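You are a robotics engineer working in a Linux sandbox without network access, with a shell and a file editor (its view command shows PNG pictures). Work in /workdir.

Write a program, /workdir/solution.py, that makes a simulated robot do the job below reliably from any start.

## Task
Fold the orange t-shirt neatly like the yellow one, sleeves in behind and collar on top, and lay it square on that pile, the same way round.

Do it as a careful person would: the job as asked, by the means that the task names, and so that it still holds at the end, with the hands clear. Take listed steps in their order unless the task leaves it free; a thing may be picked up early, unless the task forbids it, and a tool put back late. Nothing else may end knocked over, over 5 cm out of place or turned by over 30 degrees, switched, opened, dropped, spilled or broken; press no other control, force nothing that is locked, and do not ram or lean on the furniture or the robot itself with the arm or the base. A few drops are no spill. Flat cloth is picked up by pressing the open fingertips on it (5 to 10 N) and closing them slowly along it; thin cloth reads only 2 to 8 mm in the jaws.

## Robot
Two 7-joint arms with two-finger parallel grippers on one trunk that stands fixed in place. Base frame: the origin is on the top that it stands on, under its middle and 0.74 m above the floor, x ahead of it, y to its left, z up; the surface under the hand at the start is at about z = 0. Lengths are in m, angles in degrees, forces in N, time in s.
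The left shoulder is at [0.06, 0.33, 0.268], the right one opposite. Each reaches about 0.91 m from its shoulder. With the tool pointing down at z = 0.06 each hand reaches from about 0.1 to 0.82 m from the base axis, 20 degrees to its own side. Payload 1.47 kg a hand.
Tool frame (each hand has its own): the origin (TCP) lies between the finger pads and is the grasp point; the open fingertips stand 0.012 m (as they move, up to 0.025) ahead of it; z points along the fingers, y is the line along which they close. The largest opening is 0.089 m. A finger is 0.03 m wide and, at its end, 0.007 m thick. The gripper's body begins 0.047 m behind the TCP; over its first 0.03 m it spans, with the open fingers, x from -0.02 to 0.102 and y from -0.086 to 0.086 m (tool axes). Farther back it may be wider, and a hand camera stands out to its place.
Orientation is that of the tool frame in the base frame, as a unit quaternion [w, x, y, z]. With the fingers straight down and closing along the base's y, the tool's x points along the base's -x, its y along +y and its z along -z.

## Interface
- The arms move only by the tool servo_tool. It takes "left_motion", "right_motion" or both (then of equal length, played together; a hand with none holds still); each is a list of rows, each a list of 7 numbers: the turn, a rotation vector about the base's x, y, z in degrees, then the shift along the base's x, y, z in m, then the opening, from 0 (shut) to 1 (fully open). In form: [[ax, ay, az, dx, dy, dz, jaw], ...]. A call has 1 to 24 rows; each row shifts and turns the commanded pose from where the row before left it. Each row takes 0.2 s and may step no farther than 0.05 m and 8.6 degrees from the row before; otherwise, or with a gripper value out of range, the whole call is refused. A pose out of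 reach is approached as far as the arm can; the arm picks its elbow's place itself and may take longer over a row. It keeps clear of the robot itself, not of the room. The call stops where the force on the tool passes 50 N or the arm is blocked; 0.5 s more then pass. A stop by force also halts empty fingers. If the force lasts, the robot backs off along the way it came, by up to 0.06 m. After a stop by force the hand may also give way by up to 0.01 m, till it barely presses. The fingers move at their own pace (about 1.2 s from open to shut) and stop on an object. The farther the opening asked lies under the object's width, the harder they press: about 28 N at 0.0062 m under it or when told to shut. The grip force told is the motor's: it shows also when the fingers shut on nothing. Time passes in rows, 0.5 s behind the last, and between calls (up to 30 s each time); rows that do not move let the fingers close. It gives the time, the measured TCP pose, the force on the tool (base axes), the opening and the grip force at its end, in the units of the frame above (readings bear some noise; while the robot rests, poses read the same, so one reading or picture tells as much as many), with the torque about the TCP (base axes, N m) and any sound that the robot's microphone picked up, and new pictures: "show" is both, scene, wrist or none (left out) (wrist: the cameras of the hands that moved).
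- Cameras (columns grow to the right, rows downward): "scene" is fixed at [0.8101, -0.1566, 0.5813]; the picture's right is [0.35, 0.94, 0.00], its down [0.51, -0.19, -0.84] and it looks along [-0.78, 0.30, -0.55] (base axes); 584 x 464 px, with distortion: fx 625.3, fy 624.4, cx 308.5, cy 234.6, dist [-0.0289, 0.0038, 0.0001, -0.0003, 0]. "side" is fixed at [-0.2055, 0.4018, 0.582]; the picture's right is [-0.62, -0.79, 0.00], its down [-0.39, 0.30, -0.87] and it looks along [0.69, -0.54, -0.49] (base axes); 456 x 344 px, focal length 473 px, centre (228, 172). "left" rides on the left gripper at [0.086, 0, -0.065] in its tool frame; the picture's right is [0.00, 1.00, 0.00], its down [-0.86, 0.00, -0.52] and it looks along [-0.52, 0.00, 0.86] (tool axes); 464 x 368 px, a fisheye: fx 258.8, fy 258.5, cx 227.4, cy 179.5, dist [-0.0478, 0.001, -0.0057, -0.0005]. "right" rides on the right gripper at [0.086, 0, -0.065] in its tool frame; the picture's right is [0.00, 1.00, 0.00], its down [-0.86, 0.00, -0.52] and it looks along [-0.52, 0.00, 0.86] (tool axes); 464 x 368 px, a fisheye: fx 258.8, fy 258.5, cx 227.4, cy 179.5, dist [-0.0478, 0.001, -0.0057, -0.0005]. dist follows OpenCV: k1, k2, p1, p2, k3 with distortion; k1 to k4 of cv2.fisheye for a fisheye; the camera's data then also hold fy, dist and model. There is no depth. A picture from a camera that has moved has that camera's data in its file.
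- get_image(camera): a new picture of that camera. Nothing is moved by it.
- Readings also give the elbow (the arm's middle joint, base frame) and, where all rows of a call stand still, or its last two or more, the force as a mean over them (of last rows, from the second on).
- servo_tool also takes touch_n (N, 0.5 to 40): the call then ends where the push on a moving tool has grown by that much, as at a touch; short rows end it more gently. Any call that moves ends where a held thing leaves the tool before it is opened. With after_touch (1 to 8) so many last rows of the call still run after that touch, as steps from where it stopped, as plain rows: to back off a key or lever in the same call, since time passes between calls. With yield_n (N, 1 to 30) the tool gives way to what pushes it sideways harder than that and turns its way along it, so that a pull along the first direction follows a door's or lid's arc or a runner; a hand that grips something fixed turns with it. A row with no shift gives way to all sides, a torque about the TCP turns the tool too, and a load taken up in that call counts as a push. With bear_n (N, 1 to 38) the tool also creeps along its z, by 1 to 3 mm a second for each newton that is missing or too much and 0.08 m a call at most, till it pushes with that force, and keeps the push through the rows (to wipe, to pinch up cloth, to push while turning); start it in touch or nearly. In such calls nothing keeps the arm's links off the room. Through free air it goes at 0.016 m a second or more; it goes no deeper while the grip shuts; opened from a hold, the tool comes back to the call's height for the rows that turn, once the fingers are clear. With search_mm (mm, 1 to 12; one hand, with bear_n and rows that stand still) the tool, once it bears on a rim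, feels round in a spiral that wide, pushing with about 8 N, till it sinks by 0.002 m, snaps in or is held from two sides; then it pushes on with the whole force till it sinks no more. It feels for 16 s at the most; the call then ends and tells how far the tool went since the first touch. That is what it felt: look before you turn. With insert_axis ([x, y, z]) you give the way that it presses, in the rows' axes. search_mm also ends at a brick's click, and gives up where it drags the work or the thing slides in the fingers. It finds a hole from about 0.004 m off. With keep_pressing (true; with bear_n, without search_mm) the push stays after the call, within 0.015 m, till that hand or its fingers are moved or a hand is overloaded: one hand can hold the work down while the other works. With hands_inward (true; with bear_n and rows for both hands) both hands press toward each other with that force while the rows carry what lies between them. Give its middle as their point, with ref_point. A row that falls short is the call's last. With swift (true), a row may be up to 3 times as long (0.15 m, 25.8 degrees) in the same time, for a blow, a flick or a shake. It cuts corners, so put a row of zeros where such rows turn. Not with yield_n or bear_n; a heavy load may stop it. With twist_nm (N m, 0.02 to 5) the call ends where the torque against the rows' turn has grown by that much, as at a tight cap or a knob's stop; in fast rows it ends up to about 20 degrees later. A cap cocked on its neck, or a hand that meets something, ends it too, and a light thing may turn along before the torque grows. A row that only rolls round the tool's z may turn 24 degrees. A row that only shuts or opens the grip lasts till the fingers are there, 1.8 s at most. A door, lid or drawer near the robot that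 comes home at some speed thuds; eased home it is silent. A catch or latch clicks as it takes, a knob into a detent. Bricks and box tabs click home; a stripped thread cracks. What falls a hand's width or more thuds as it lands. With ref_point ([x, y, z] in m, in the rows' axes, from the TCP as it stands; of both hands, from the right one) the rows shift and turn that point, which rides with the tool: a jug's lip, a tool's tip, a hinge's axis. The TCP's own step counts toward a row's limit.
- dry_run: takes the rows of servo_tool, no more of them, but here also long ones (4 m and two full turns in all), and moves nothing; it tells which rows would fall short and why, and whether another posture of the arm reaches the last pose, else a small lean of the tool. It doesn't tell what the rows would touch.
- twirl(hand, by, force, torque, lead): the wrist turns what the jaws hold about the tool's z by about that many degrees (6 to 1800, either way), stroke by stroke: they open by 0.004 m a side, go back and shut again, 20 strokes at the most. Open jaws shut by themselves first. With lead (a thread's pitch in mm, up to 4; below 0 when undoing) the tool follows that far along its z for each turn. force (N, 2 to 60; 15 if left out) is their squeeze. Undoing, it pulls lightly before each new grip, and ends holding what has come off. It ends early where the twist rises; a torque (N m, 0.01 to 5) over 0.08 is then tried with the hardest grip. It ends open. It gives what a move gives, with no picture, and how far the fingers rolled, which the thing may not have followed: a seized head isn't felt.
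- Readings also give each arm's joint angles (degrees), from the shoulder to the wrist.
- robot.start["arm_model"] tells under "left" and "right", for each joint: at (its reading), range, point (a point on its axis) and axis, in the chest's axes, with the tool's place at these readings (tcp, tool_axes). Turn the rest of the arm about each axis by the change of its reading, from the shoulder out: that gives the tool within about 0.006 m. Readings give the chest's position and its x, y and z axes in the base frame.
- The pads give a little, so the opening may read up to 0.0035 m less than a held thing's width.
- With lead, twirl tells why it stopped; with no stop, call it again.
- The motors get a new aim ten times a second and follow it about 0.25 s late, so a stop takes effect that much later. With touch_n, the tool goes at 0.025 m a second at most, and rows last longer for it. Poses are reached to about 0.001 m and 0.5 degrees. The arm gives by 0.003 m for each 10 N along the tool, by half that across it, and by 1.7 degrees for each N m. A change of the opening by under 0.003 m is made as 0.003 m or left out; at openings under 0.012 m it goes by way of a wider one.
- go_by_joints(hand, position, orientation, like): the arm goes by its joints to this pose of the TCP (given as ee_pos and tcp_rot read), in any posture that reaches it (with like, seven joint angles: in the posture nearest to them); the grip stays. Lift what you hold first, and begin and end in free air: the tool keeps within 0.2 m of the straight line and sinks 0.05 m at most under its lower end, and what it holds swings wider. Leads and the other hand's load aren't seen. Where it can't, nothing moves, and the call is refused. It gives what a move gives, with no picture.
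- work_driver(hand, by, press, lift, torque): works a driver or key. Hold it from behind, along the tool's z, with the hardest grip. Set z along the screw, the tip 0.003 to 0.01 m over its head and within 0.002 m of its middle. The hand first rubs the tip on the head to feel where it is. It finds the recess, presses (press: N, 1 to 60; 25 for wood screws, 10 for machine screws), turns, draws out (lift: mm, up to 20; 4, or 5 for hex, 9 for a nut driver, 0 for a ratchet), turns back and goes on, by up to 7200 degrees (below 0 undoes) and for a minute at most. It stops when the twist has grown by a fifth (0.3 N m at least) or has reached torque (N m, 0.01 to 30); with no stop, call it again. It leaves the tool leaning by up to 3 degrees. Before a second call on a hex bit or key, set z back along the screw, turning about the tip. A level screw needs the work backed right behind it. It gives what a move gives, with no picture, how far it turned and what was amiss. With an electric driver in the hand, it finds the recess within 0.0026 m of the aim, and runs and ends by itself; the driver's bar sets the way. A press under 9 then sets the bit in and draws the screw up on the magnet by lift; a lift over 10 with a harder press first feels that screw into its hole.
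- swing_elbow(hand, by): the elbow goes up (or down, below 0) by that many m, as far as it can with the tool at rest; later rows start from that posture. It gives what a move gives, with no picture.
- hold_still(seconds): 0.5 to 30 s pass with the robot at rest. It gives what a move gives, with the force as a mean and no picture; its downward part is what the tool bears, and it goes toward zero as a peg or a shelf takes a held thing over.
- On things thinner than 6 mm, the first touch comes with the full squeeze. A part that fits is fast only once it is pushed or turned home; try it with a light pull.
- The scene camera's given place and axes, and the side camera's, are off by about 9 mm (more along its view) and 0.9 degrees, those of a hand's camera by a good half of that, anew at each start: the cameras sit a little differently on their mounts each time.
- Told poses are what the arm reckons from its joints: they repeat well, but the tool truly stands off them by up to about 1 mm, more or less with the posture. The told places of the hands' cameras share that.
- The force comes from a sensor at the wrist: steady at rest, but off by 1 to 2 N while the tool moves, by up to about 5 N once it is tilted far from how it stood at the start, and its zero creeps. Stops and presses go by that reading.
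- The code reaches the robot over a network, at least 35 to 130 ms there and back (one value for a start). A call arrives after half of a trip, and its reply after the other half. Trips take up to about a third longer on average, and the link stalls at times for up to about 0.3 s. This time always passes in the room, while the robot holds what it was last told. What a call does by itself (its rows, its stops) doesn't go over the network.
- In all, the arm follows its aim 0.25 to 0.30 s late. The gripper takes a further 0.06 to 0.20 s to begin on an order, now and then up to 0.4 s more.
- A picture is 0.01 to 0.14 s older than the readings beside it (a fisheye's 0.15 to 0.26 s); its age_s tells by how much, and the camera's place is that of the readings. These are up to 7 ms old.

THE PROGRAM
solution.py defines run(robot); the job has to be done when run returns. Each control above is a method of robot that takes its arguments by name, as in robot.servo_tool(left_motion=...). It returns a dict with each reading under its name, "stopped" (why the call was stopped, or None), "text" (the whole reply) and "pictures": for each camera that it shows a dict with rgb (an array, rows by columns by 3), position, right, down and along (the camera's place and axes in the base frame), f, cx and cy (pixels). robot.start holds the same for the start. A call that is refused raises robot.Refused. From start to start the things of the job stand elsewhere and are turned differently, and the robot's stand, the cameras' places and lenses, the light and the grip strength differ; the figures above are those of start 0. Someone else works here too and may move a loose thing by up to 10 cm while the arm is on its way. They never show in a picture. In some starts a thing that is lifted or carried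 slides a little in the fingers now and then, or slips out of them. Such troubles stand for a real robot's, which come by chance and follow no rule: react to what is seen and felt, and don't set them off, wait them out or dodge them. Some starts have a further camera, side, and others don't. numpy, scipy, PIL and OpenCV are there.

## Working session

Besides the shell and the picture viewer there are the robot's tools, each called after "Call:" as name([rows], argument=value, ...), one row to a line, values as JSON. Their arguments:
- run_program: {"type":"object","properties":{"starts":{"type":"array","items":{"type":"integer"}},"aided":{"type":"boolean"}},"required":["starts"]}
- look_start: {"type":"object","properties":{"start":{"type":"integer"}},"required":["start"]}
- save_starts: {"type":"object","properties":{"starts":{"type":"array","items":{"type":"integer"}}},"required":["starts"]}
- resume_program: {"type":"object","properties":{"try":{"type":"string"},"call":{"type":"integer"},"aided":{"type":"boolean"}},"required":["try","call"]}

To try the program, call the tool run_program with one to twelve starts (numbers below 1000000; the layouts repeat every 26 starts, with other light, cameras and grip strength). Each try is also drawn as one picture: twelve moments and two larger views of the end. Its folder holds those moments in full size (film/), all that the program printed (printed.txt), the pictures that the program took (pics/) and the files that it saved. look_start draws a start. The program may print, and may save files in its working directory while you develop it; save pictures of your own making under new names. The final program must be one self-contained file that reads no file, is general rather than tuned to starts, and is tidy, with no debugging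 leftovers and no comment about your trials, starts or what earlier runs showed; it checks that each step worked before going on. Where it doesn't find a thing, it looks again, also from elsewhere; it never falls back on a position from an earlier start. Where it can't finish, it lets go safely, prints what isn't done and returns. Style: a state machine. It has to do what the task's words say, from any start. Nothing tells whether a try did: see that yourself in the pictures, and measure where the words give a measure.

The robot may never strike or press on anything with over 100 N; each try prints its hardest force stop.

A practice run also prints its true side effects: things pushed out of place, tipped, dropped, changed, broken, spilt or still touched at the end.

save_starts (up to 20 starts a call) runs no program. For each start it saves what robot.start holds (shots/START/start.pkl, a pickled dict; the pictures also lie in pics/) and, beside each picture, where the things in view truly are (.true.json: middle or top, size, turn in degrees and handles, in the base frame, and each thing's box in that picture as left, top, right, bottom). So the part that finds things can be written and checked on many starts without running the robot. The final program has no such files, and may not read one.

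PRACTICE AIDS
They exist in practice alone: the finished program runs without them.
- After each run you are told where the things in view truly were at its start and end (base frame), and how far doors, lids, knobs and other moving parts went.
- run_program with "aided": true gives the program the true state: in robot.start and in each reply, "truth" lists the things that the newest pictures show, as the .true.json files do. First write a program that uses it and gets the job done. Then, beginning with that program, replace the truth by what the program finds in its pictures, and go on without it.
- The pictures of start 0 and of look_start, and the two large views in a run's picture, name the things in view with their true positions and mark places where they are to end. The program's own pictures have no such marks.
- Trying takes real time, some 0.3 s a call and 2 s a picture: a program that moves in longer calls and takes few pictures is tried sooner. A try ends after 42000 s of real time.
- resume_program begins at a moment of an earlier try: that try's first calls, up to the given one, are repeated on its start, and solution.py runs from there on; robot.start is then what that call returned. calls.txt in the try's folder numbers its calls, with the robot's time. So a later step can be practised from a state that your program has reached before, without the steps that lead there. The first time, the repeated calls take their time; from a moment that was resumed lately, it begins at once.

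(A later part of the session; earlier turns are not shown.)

View /workdir/view/a.png

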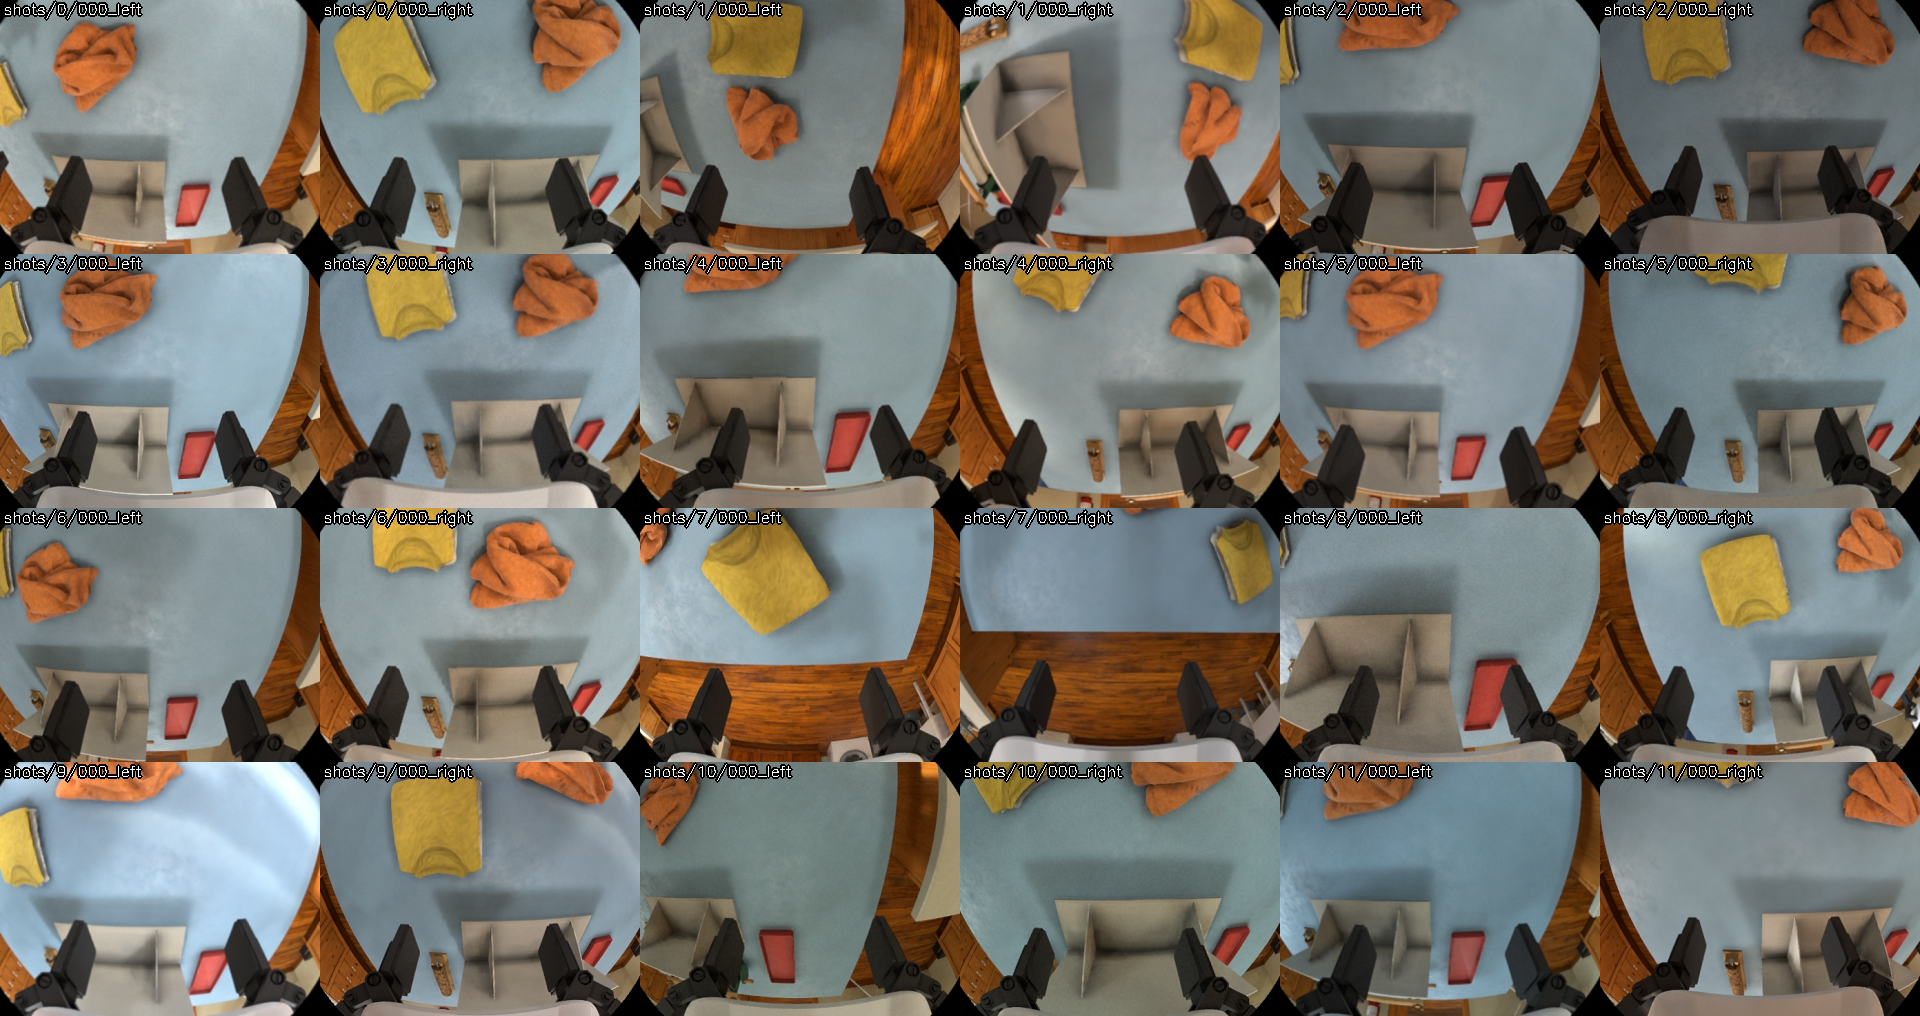

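View /workdir/view/b.png

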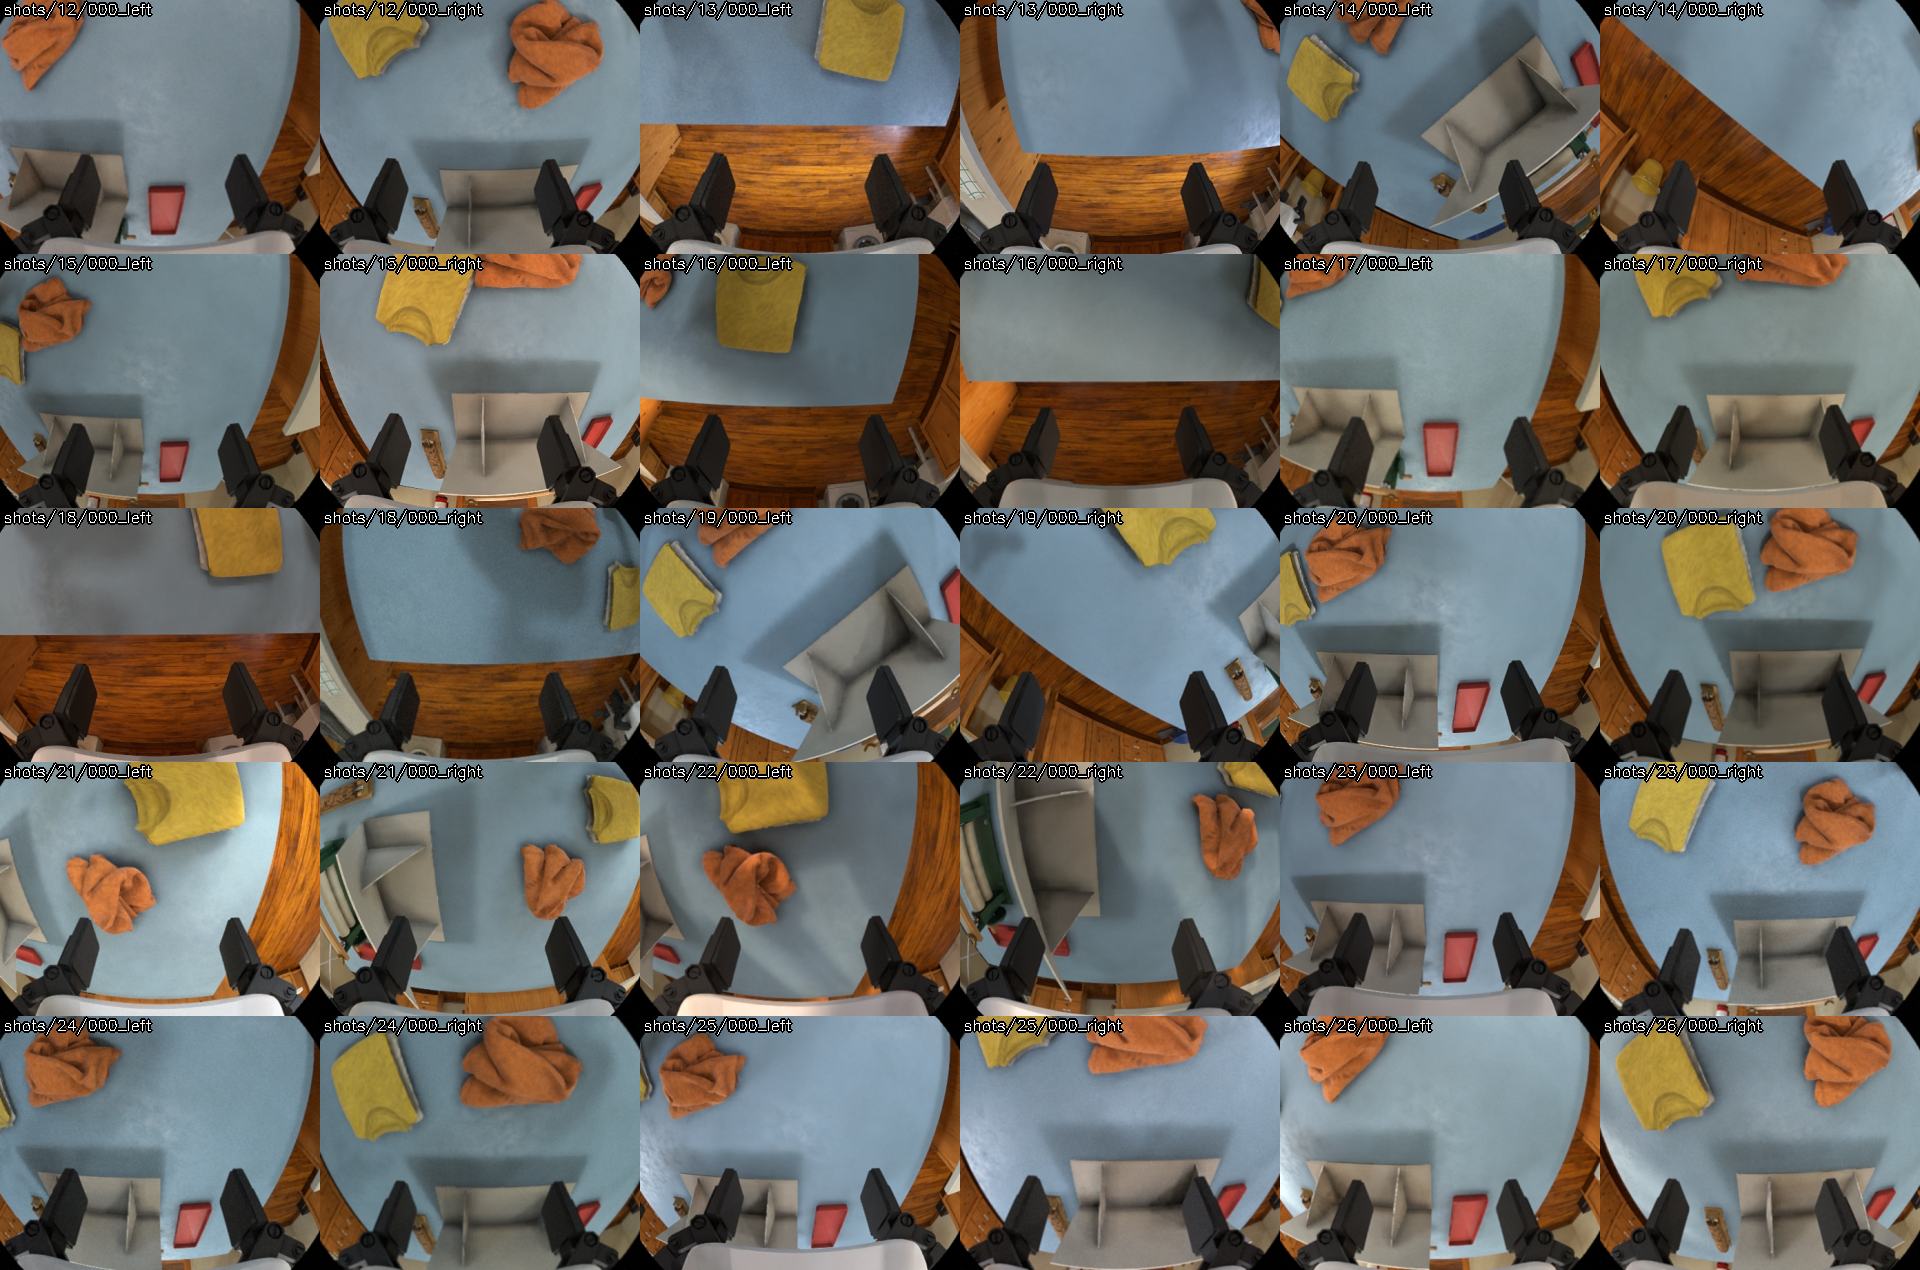

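View /workdir/view/c.png

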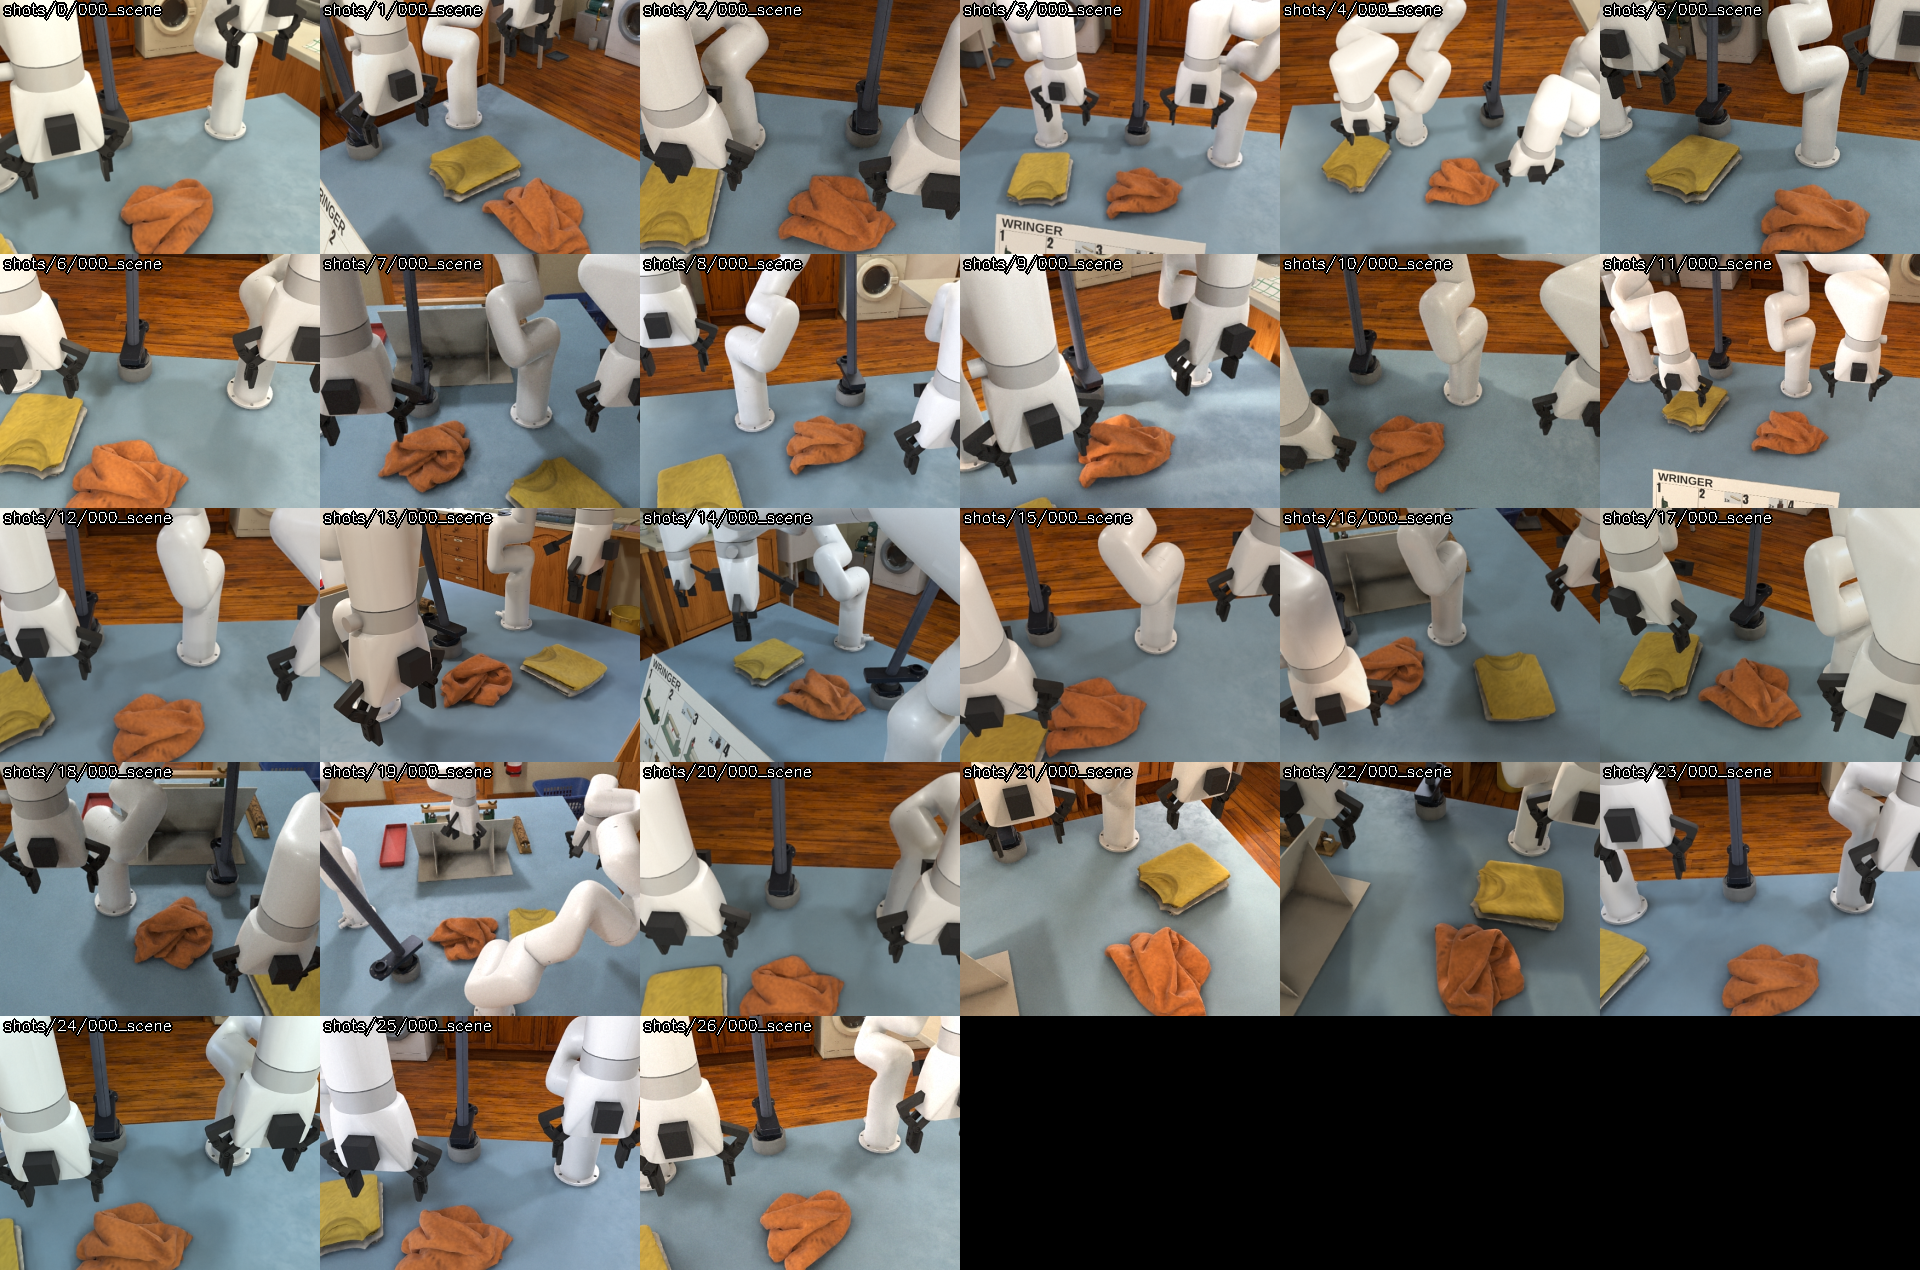

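```bash
cd /workdir; python3 - <<'E'
import json,glob,pickle
for i in range(27):
    th={}
    for f in glob.glob(f'shots/{i}/pics/*.true.json'):
        for t in json.load(open(f))['things']: th[t['name']]=t
    s=pickle.load(open(f'shots/{i}/start.pkl','rb'))
    print(i, s['left_ee_pos'],s['right_ee_pos'], s['chest position'], s['pictures']['scene']['position'], s['pictures']['scene']['along'])
    for n,t in th.items():
        if 'orange' in n: print('    ',n,t['centre'],t.get('lies_open'),t.get('top_z'))
        else: print('    ',n,t.get('centre'),t.get('size'),t.get('yaw'))
E
python3 -c "
import pkgutil; print(sorted(m.name for m in pkgutil.iter_modules() if 'site-packages' in str(m.module_finder) or 'dist-packages' in str(m.module_finder)))"; python3 --version; lscpu | head -30
```

```text
0 [0.3392, 0.1952, 0.3601] [0.4369, -0.1527, 0.2652] [0.0, -0.0001, 0.2681] [ 0.8101 -0.1566  0.5813] [-0.7836  0.2963 -0.5461]
     orange t-shirt [0.342, 0.033, 0.026] 0.24 0.073
     folded yellow t-shirt [0.396, -0.349, 0.031] [0.189, 0.229, 0.021] -71.0
     folded white t-shirt [0.405, -0.339, 0.01] [0.189, 0.229, 0.021] -74.0
     wringer leaflet [0.751, 0.01, 0.133] [0.42, 0.193, 0.265] 90.0
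1 [0.3629, 0.2874, 0.3651] [0.3878, -0.0536, 0.3063] [0.0, -0.0, 0.2679] [ 0.8556 -0.253   0.6298] [-0.6226  0.5447 -0.5619]
     orange t-shirt [0.527, 0.189, 0.026] 0.24 0.073
     wringer leaflet [0.56, -0.251, 0.133] [0.42, 0.193, 0.265] 0.0
     folded yellow t-shirt [0.289, 0.188, 0.031] [0.189, 0.229, 0.021] 171.0
     folded white t-shirt [0.286, 0.178, 0.01] [0.189, 0.229, 0.021] 168.0
2 [0.3894, 0.0403, 0.3151] [0.3746, -0.2714, 0.2954] [-0.0002, 0.0001, 0.2681] [ 0.6484 -0.0771  0.7468] [-0.6622 -0.0773 -0.7453]
     orange t-shirt [0.265, -0.059, 0.026] 0.24 0.073
     folded yellow t-shirt [0.285, -0.428, 0.031] [0.189, 0.229, 0.021] -85.0
     folded white t-shirt [0.297, -0.42, 0.01] [0.189, 0.229, 0.021] -88.0
     wringer leaflet [0.701, -0.09, 0.133] [0.42, 0.193, 0.265] 90.0
3 [0.3463, 0.1828, 0.3398] [0.3685, -0.1324, 0.3272] [0.0001, 0.0002, 0.268] [1.0485 0.144  0.8048] [-0.8059 -0.1351 -0.5765]
     orange t-shirt [0.299, 0.054, 0.026] 0.24 0.073
     folded yellow t-shirt [0.29, -0.279, 0.031] [0.189, 0.229, 0.021] -80.0
     folded white t-shirt [0.3, -0.267, 0.01] [0.189, 0.229, 0.021] -82.0
     wringer leaflet [0.701, 0.01, 0.133] [0.42, 0.193, 0.265] 90.0
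4 [0.4627, -0.0149, 0.3081] [0.3332, -0.4174, 0.351] [0.0003, -0.0001, 0.2681] [ 0.8963 -0.254   1.0879] [-0.6283  0.0513 -0.7763]
     orange t-shirt [0.302, -0.162, 0.026] 0.24 0.073
     folded yellow t-shirt [0.183, -0.533, 0.031] [0.189, 0.229, 0.021] -120.0
     wringer leaflet [0.701, -0.19, 0.133] [0.42, 0.193, 0.265] 90.0
     folded white t-shirt [0.192, -0.53, 0.01] [0.189, 0.229, 0.021] -123.0
5 [0.3623, 0.4564, 0.3648] [0.3895, 0.0448, 0.3263] [0.0001, -0.0002, 0.2679] [0.8538 0.3763 0.5847] [-0.8194 -0.1904 -0.5407]
     orange t-shirt [0.326, 0.343, 0.026] 0.24 0.073
     folded yellow t-shirt [0.203, 0.021, 0.031] [0.189, 0.229, 0.021] -101.0
     folded white t-shirt [0.213, 0.019, 0.01] [0.189, 0.229, 0.021] -104.0
6 [0.3566, 0.2946, 0.3356] [0.3849, -0.0731, 0.3177] [-0.0001, 0.0, 0.2679] [0.7393 0.1412 0.6846] [-0.7187 -0.0544 -0.6932]
     orange t-shirt [0.37, 0.028, 0.026] 0.24 0.073
     folded yellow t-shirt [0.257, -0.198, 0.031] [0.189, 0.229, 0.021] -93.0
     folded white t-shirt [0.267, -0.197, 0.01] [0.189, 0.229, 0.021] -95.0
7 [0.404, 0.4032, 0.2836] [0.4626, -0.0113, 0.3474] [-0.0, -0.0001, 0.2678] [0.8352 0.1446 0.693 ] [-0.8097  0.0626 -0.5835]
     orange t-shirt [0.204, 0.036, 0.026] 0.24 0.073
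     folded yellow t-shirt [0.384, 0.343, 0.031] [0.189, 0.229, 0.021] 123.0
     folded white t-shirt [0.379, 0.338, 0.01] [0.189, 0.229, 0.021] 120.0
8 [0.5402, -0.0069, 0.2606] [0.3244, -0.4465, 0.3651] [0.0001, -0.0001, 0.2679] [ 0.8979 -0.287   0.6796] [-0.817   0.1273 -0.5624]
     orange t-shirt [0.215, -0.137, 0.026] 0.24 0.073
     wringer leaflet [0.701, -0.19, 0.133] [0.42, 0.193, 0.265] 90.0
     folded yellow t-shirt [0.354, -0.469, 0.031] [0.189, 0.229, 0.021] -77.0
     folded white t-shirt [0.364, -0.457, 0.01] [0.189, 0.229, 0.021] -79.0
9 [0.3818, 0.0895, 0.3037] [0.4157, -0.2037, 0.3009] [-0.0, -0.0, 0.268] [ 0.7147 -0.2403  0.6618] [-0.6871  0.3611 -0.6305]
     orange t-shirt [0.235, -0.003, 0.026] 0.24 0.073
     folded yellow t-shirt [0.396, -0.289, 0.031] [0.189, 0.229, 0.021] -90.0
     folded white t-shirt [0.406, -0.286, 0.01] [0.189, 0.229, 0.021] -93.0
     wringer leaflet [0.751, -0.04, 0.133] [0.42, 0.193, 0.265] 90.0
10 [0.406, 0.5178, 0.3326] [0.461, 0.0446, 0.2636] [-0.0, 0.0002, 0.268] [0.7301 0.2949 0.8262] [-0.6483 -0.019  -0.7611]
     orange t-shirt [0.289, 0.163, 0.026] 0.24 0.073
     wringer leaflet [0.701, 0.11, 0.133] [0.42, 0.193, 0.265] 90.0
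     folded yellow t-shirt [0.26, -0.164, 0.031] [0.189, 0.229, 0.021] -59.0
     folded white t-shirt [0.266, -0.159, 0.01] [0.189, 0.229, 0.021] -62.0
11 [0.4514, 0.4913, 0.3397] [0.4602, 0.0444, 0.265] [0.0001, -0.0, 0.2681] [1.1158 0.3809 0.9119] [-0.7676 -0.1186 -0.6299]
     orange t-shirt [0.325, 0.324, 0.026] 0.24 0.073
     folded yellow t-shirt [0.234, -0.035, 0.031] [0.189, 0.229, 0.021] -106.0
     folded white t-shirt [0.244, -0.034, 0.01] [0.189, 0.229, 0.021] -109.0
     wringer leaflet [0.751, 0.26, 0.133] [0.42, 0.193, 0.265] 90.0
12 [0.4428, 0.4634, 0.2731] [0.389, 0.0449, 0.2766] [0.0, -0.0001, 0.2679] [0.8085 0.2447 0.6966] [-0.7507  0.0272 -0.6601]
     orange t-shirt [0.34, 0.204, 0.026] 0.24 0.073
     folded yellow t-shirt [0.261, -0.163, 0.031] [0.189, 0.229, 0.021] -60.0
     folded white t-shirt [0.266, -0.158, 0.01] [0.189, 0.229, 0.021] -63.0
     wringer leaflet [0.751, 0.16, 0.133] [0.42, 0.193, 0.265] 90.0
13 [0.4628, -0.006, 0.3346] [0.4143, -0.4889, 0.2769] [-0.0, -0.0001, 0.268] [ 0.7473 -0.7068  0.5994] [-0.5407  0.6986 -0.4687]
     orange t-shirt [0.199, -0.074, 0.026] 0.24 0.073
     folded yellow t-shirt [0.371, 0.132, 0.031] [0.189, 0.229, 0.021] 82.0
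     folded white t-shirt [0.361, 0.135, 0.01] [0.189, 0.229, 0.021] 80.0
14 [0.373, 0.1193, 0.3447] [0.6653, -0.3302, 0.2162] [-0.0001, 0.0001, 0.268] [0.2618 0.6533 0.6287] [-0.0435 -0.8517 -0.5222]
     orange t-shirt [0.202, -0.01, 0.026] 0.24 0.073
     wringer leaflet [0.489, 0.291, 0.133] [0.42, 0.193, 0.265] 135.0
     folded yellow t-shirt [0.378, -0.201, 0.031] [0.189, 0.229, 0.021] -45.0
     folded white t-shirt [0.384, -0.192, 0.01] [0.189, 0.229, 0.021] -48.0
15 [0.3286, 0.4207, 0.365] [0.4623, 0.0178, 0.3204] [0.0, -0.0, 0.268] [0.7319 0.1505 0.7751] [-0.6534  0.1023 -0.7501]
     orange t-shirt [0.302, 0.122, 0.026] 0.24 0.073
     folded yellow t-shirt [0.387, -0.095, 0.031] [0.189, 0.229, 0.021] -113.0
     folded white t-shirt [0.397, -0.09, 0.01] [0.189, 0.229, 0.021] -116.0
     wringer leaflet [0.751, 0.16, 0.133] [0.42, 0.193, 0.265] 90.0
16 [0.3717, 0.5216, 0.3328] [0.4931, 0.0342, 0.2743] [-0.0001, -0.0, 0.2679] [0.8163 0.1204 0.7523] [-0.6788  0.2016 -0.7061]
     orange t-shirt [0.176, 0.129, 0.026] 0.24 0.073
     folded yellow t-shirt [0.327, 0.442, 0.031] [0.189, 0.229, 0.021] 81.0
     folded white t-shirt [0.317, 0.445, 0.01] [0.189, 0.229, 0.021] 78.0
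17 [0.4137, 0.43, 0.3313] [0.3883, 0.0497, 0.3328] [0.0, 0.0, 0.2681] [0.703  0.4175 0.7399] [-0.6507 -0.3324 -0.6828]
     orange t-shirt [0.227, 0.125, 0.026] 0.24 0.073
     folded yellow t-shirt [0.245, -0.146, 0.031] [0.189, 0.229, 0.021] -69.0
     folded white t-shirt [0.254, -0.137, 0.01] [0.189, 0.229, 0.021] -72.0
     wringer leaflet [0.701, 0.11, 0.133] [0.42, 0.193, 0.265] 90.0
18 [0.5017, -0.037, 0.272] [0.3536, -0.3617, 0.3545] [-0.0001, -0.0002, 0.2679] [ 0.7805 -0.2028  0.759 ] [-0.7096  0.0187 -0.7043]
     orange t-shirt [0.191, -0.154, 0.026] 0.24 0.073
     folded yellow t-shirt [0.367, 0.118, 0.031] [0.189, 0.229, 0.021] 101.0
     folded white t-shirt [0.356, 0.106, 0.01] [0.189, 0.229, 0.021] 98.0
19 [0.3886, 0.05, 0.3031] [0.5491, -0.3305, 0.3034] [-0.0001, -0.0002, 0.2679] [-0.3616 -0.622   0.978 ] [ 0.5895  0.4553 -0.6672]
     orange t-shirt [0.235, -0.069, 0.026] 0.24 0.073
     folded yellow t-shirt [0.405, -0.253, 0.031] [0.189, 0.229, 0.021] -53.0
     wringer leaflet [0.56, 0.22, 0.133] [0.42, 0.193, 0.265] 135.0
     folded white t-shirt [0.414, -0.249, 0.01] [0.189, 0.229, 0.021] -56.0
20 [0.3763, 0.2694, 0.3278] [0.3859, -0.0696, 0.3416] [0.0001, 0.0001, 0.268] [0.6615 0.1096 0.7598] [-0.652  -0.0256 -0.7578]
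     orange t-shirt [0.322, 0.04, 0.026] 0.24 0.073
     folded yellow t-shirt [0.374, -0.183, 0.031] [0.189, 0.229, 0.021] -79.0
     folded white t-shirt [0.385, -0.171, 0.01] [0.189, 0.229, 0.021] -81.0
     wringer leaflet [0.701, 0.06, 0.133] [0.42, 0.193, 0.265] 90.0
21 [0.3771, 0.3781, 0.2979] [0.3873, 0.0587, 0.3375] [0.0001, 0.0001, 0.2679] [0.8517 0.0509 0.7092] [-0.6133  0.2297 -0.7557]
     orange t-shirt [0.529, 0.257, 0.026] 0.24 0.073
     folded yellow t-shirt [0.29, 0.432, 0.031] [0.189, 0.229, 0.021] -167.0
     folded white t-shirt [0.302, 0.422, 0.01] [0.189, 0.229, 0.021] -169.0
     wringer leaflet [0.56, -0.151, 0.133] [0.42, 0.193, 0.265] 0.0
22 [0.3933, 0.3882, 0.3028] [0.5129, -0.013, 0.32] [-0.0001, -0.0001, 0.268] [0.8837 0.3138 0.7148] [-0.6115 -0.1822 -0.77  ]
     orange t-shirt [0.517, 0.266, 0.026] 0.24 0.073
     wringer leaflet [0.56, -0.151, 0.133] [0.42, 0.193, 0.265] 0.0
     folded yellow t-shirt [0.284, 0.33, 0.031] [0.189, 0.229, 0.021] -174.0
     folded white t-shirt [0.293, 0.318, 0.01] [0.189, 0.229, 0.021] -177.0
     sprung bearing [0.428, -0.39, 0.13] [0.02, 0.024, 0.052] 0.0
     new roller [0.56, -0.39, 0.102] [0.279, 0.046, 0.046] 0.0
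23 [0.4291, 0.2564, 0.337] [0.3714, -0.1243, 0.353] [0.0001, 0.0001, 0.2679] [0.8161 0.0423 0.662 ] [-0.7779  0.0497 -0.6264]
     orange t-shirt [0.348, 0.063, 0.026] 0.24 0.073
     folded yellow t-shirt [0.293, -0.345, 0.031] [0.189, 0.229, 0.021] -120.0
     folded white t-shirt [0.302, -0.342, 0.01] [0.189, 0.229, 0.021] -122.0
24 [0.3849, 0.2567, 0.3056] [0.39, -0.033, 0.2762] [-0.0, -0.0, 0.2678] [0.7158 0.0796 0.6659] [-0.7196  0.0693 -0.691 ]
     orange t-shirt [0.337, 0.046, 0.026] 0.24 0.073
     folded yellow t-shirt [0.376, -0.259, 0.031] [0.189, 0.229, 0.021] -76.0
     folded white t-shirt [0.386, -0.246, 0.01] [0.189, 0.229, 0.021] -78.0
     wringer leaflet [0.751, 0.06, 0.133] [0.42, 0.193, 0.265] 90.0
25 [0.3747, 0.2719, 0.3071] [0.4617, -0.0304, 0.297] [0.0, -0.0001, 0.2679] [0.8157 0.146  0.6371] [-0.7959 -0.064  -0.602 ]
     orange t-shirt [0.345, 0.02, 0.026] 0.24 0.073
     wringer leaflet [0.751, 0.06, 0.133] [0.42, 0.193, 0.265] 90.0
     folded yellow t-shirt [0.279, -0.258, 0.031] [0.189, 0.229, 0.021] -71.0
     folded white t-shirt [0.288, -0.248, 0.01] [0.189, 0.229, 0.021] -73.0
26 [0.4504, 0.2327, 0.2983] [0.437, -0.154, 0.2824] [-0.0001, 0.0001, 0.268] [ 0.8368 -0.0727  0.6246] [-0.7888  0.2044 -0.5797]
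     orange t-shirt [0.342, 0.033, 0.026] 0.24 0.073
     folded yellow t-shirt [0.396, -0.349, 0.031] [0.189, 0.229, 0.021] -71.0
     folded white t-shirt [0.405, -0.339, 0.01] [0.189, 0.229, 0.021] -74.0
     wringer leaflet [0.751, 0.01, 0.133] [0.42, 0.193, 0.265] 90.0
['OpenGL', 'PIL', 'absl', 'etils', 'fsspec', 'glfw', 'importlib_resources', 'mujoco', 'numpy', 'scipy', 'typing_extensions', 'zipp']
Python 3.13.15bash: lscpu: command not found
```

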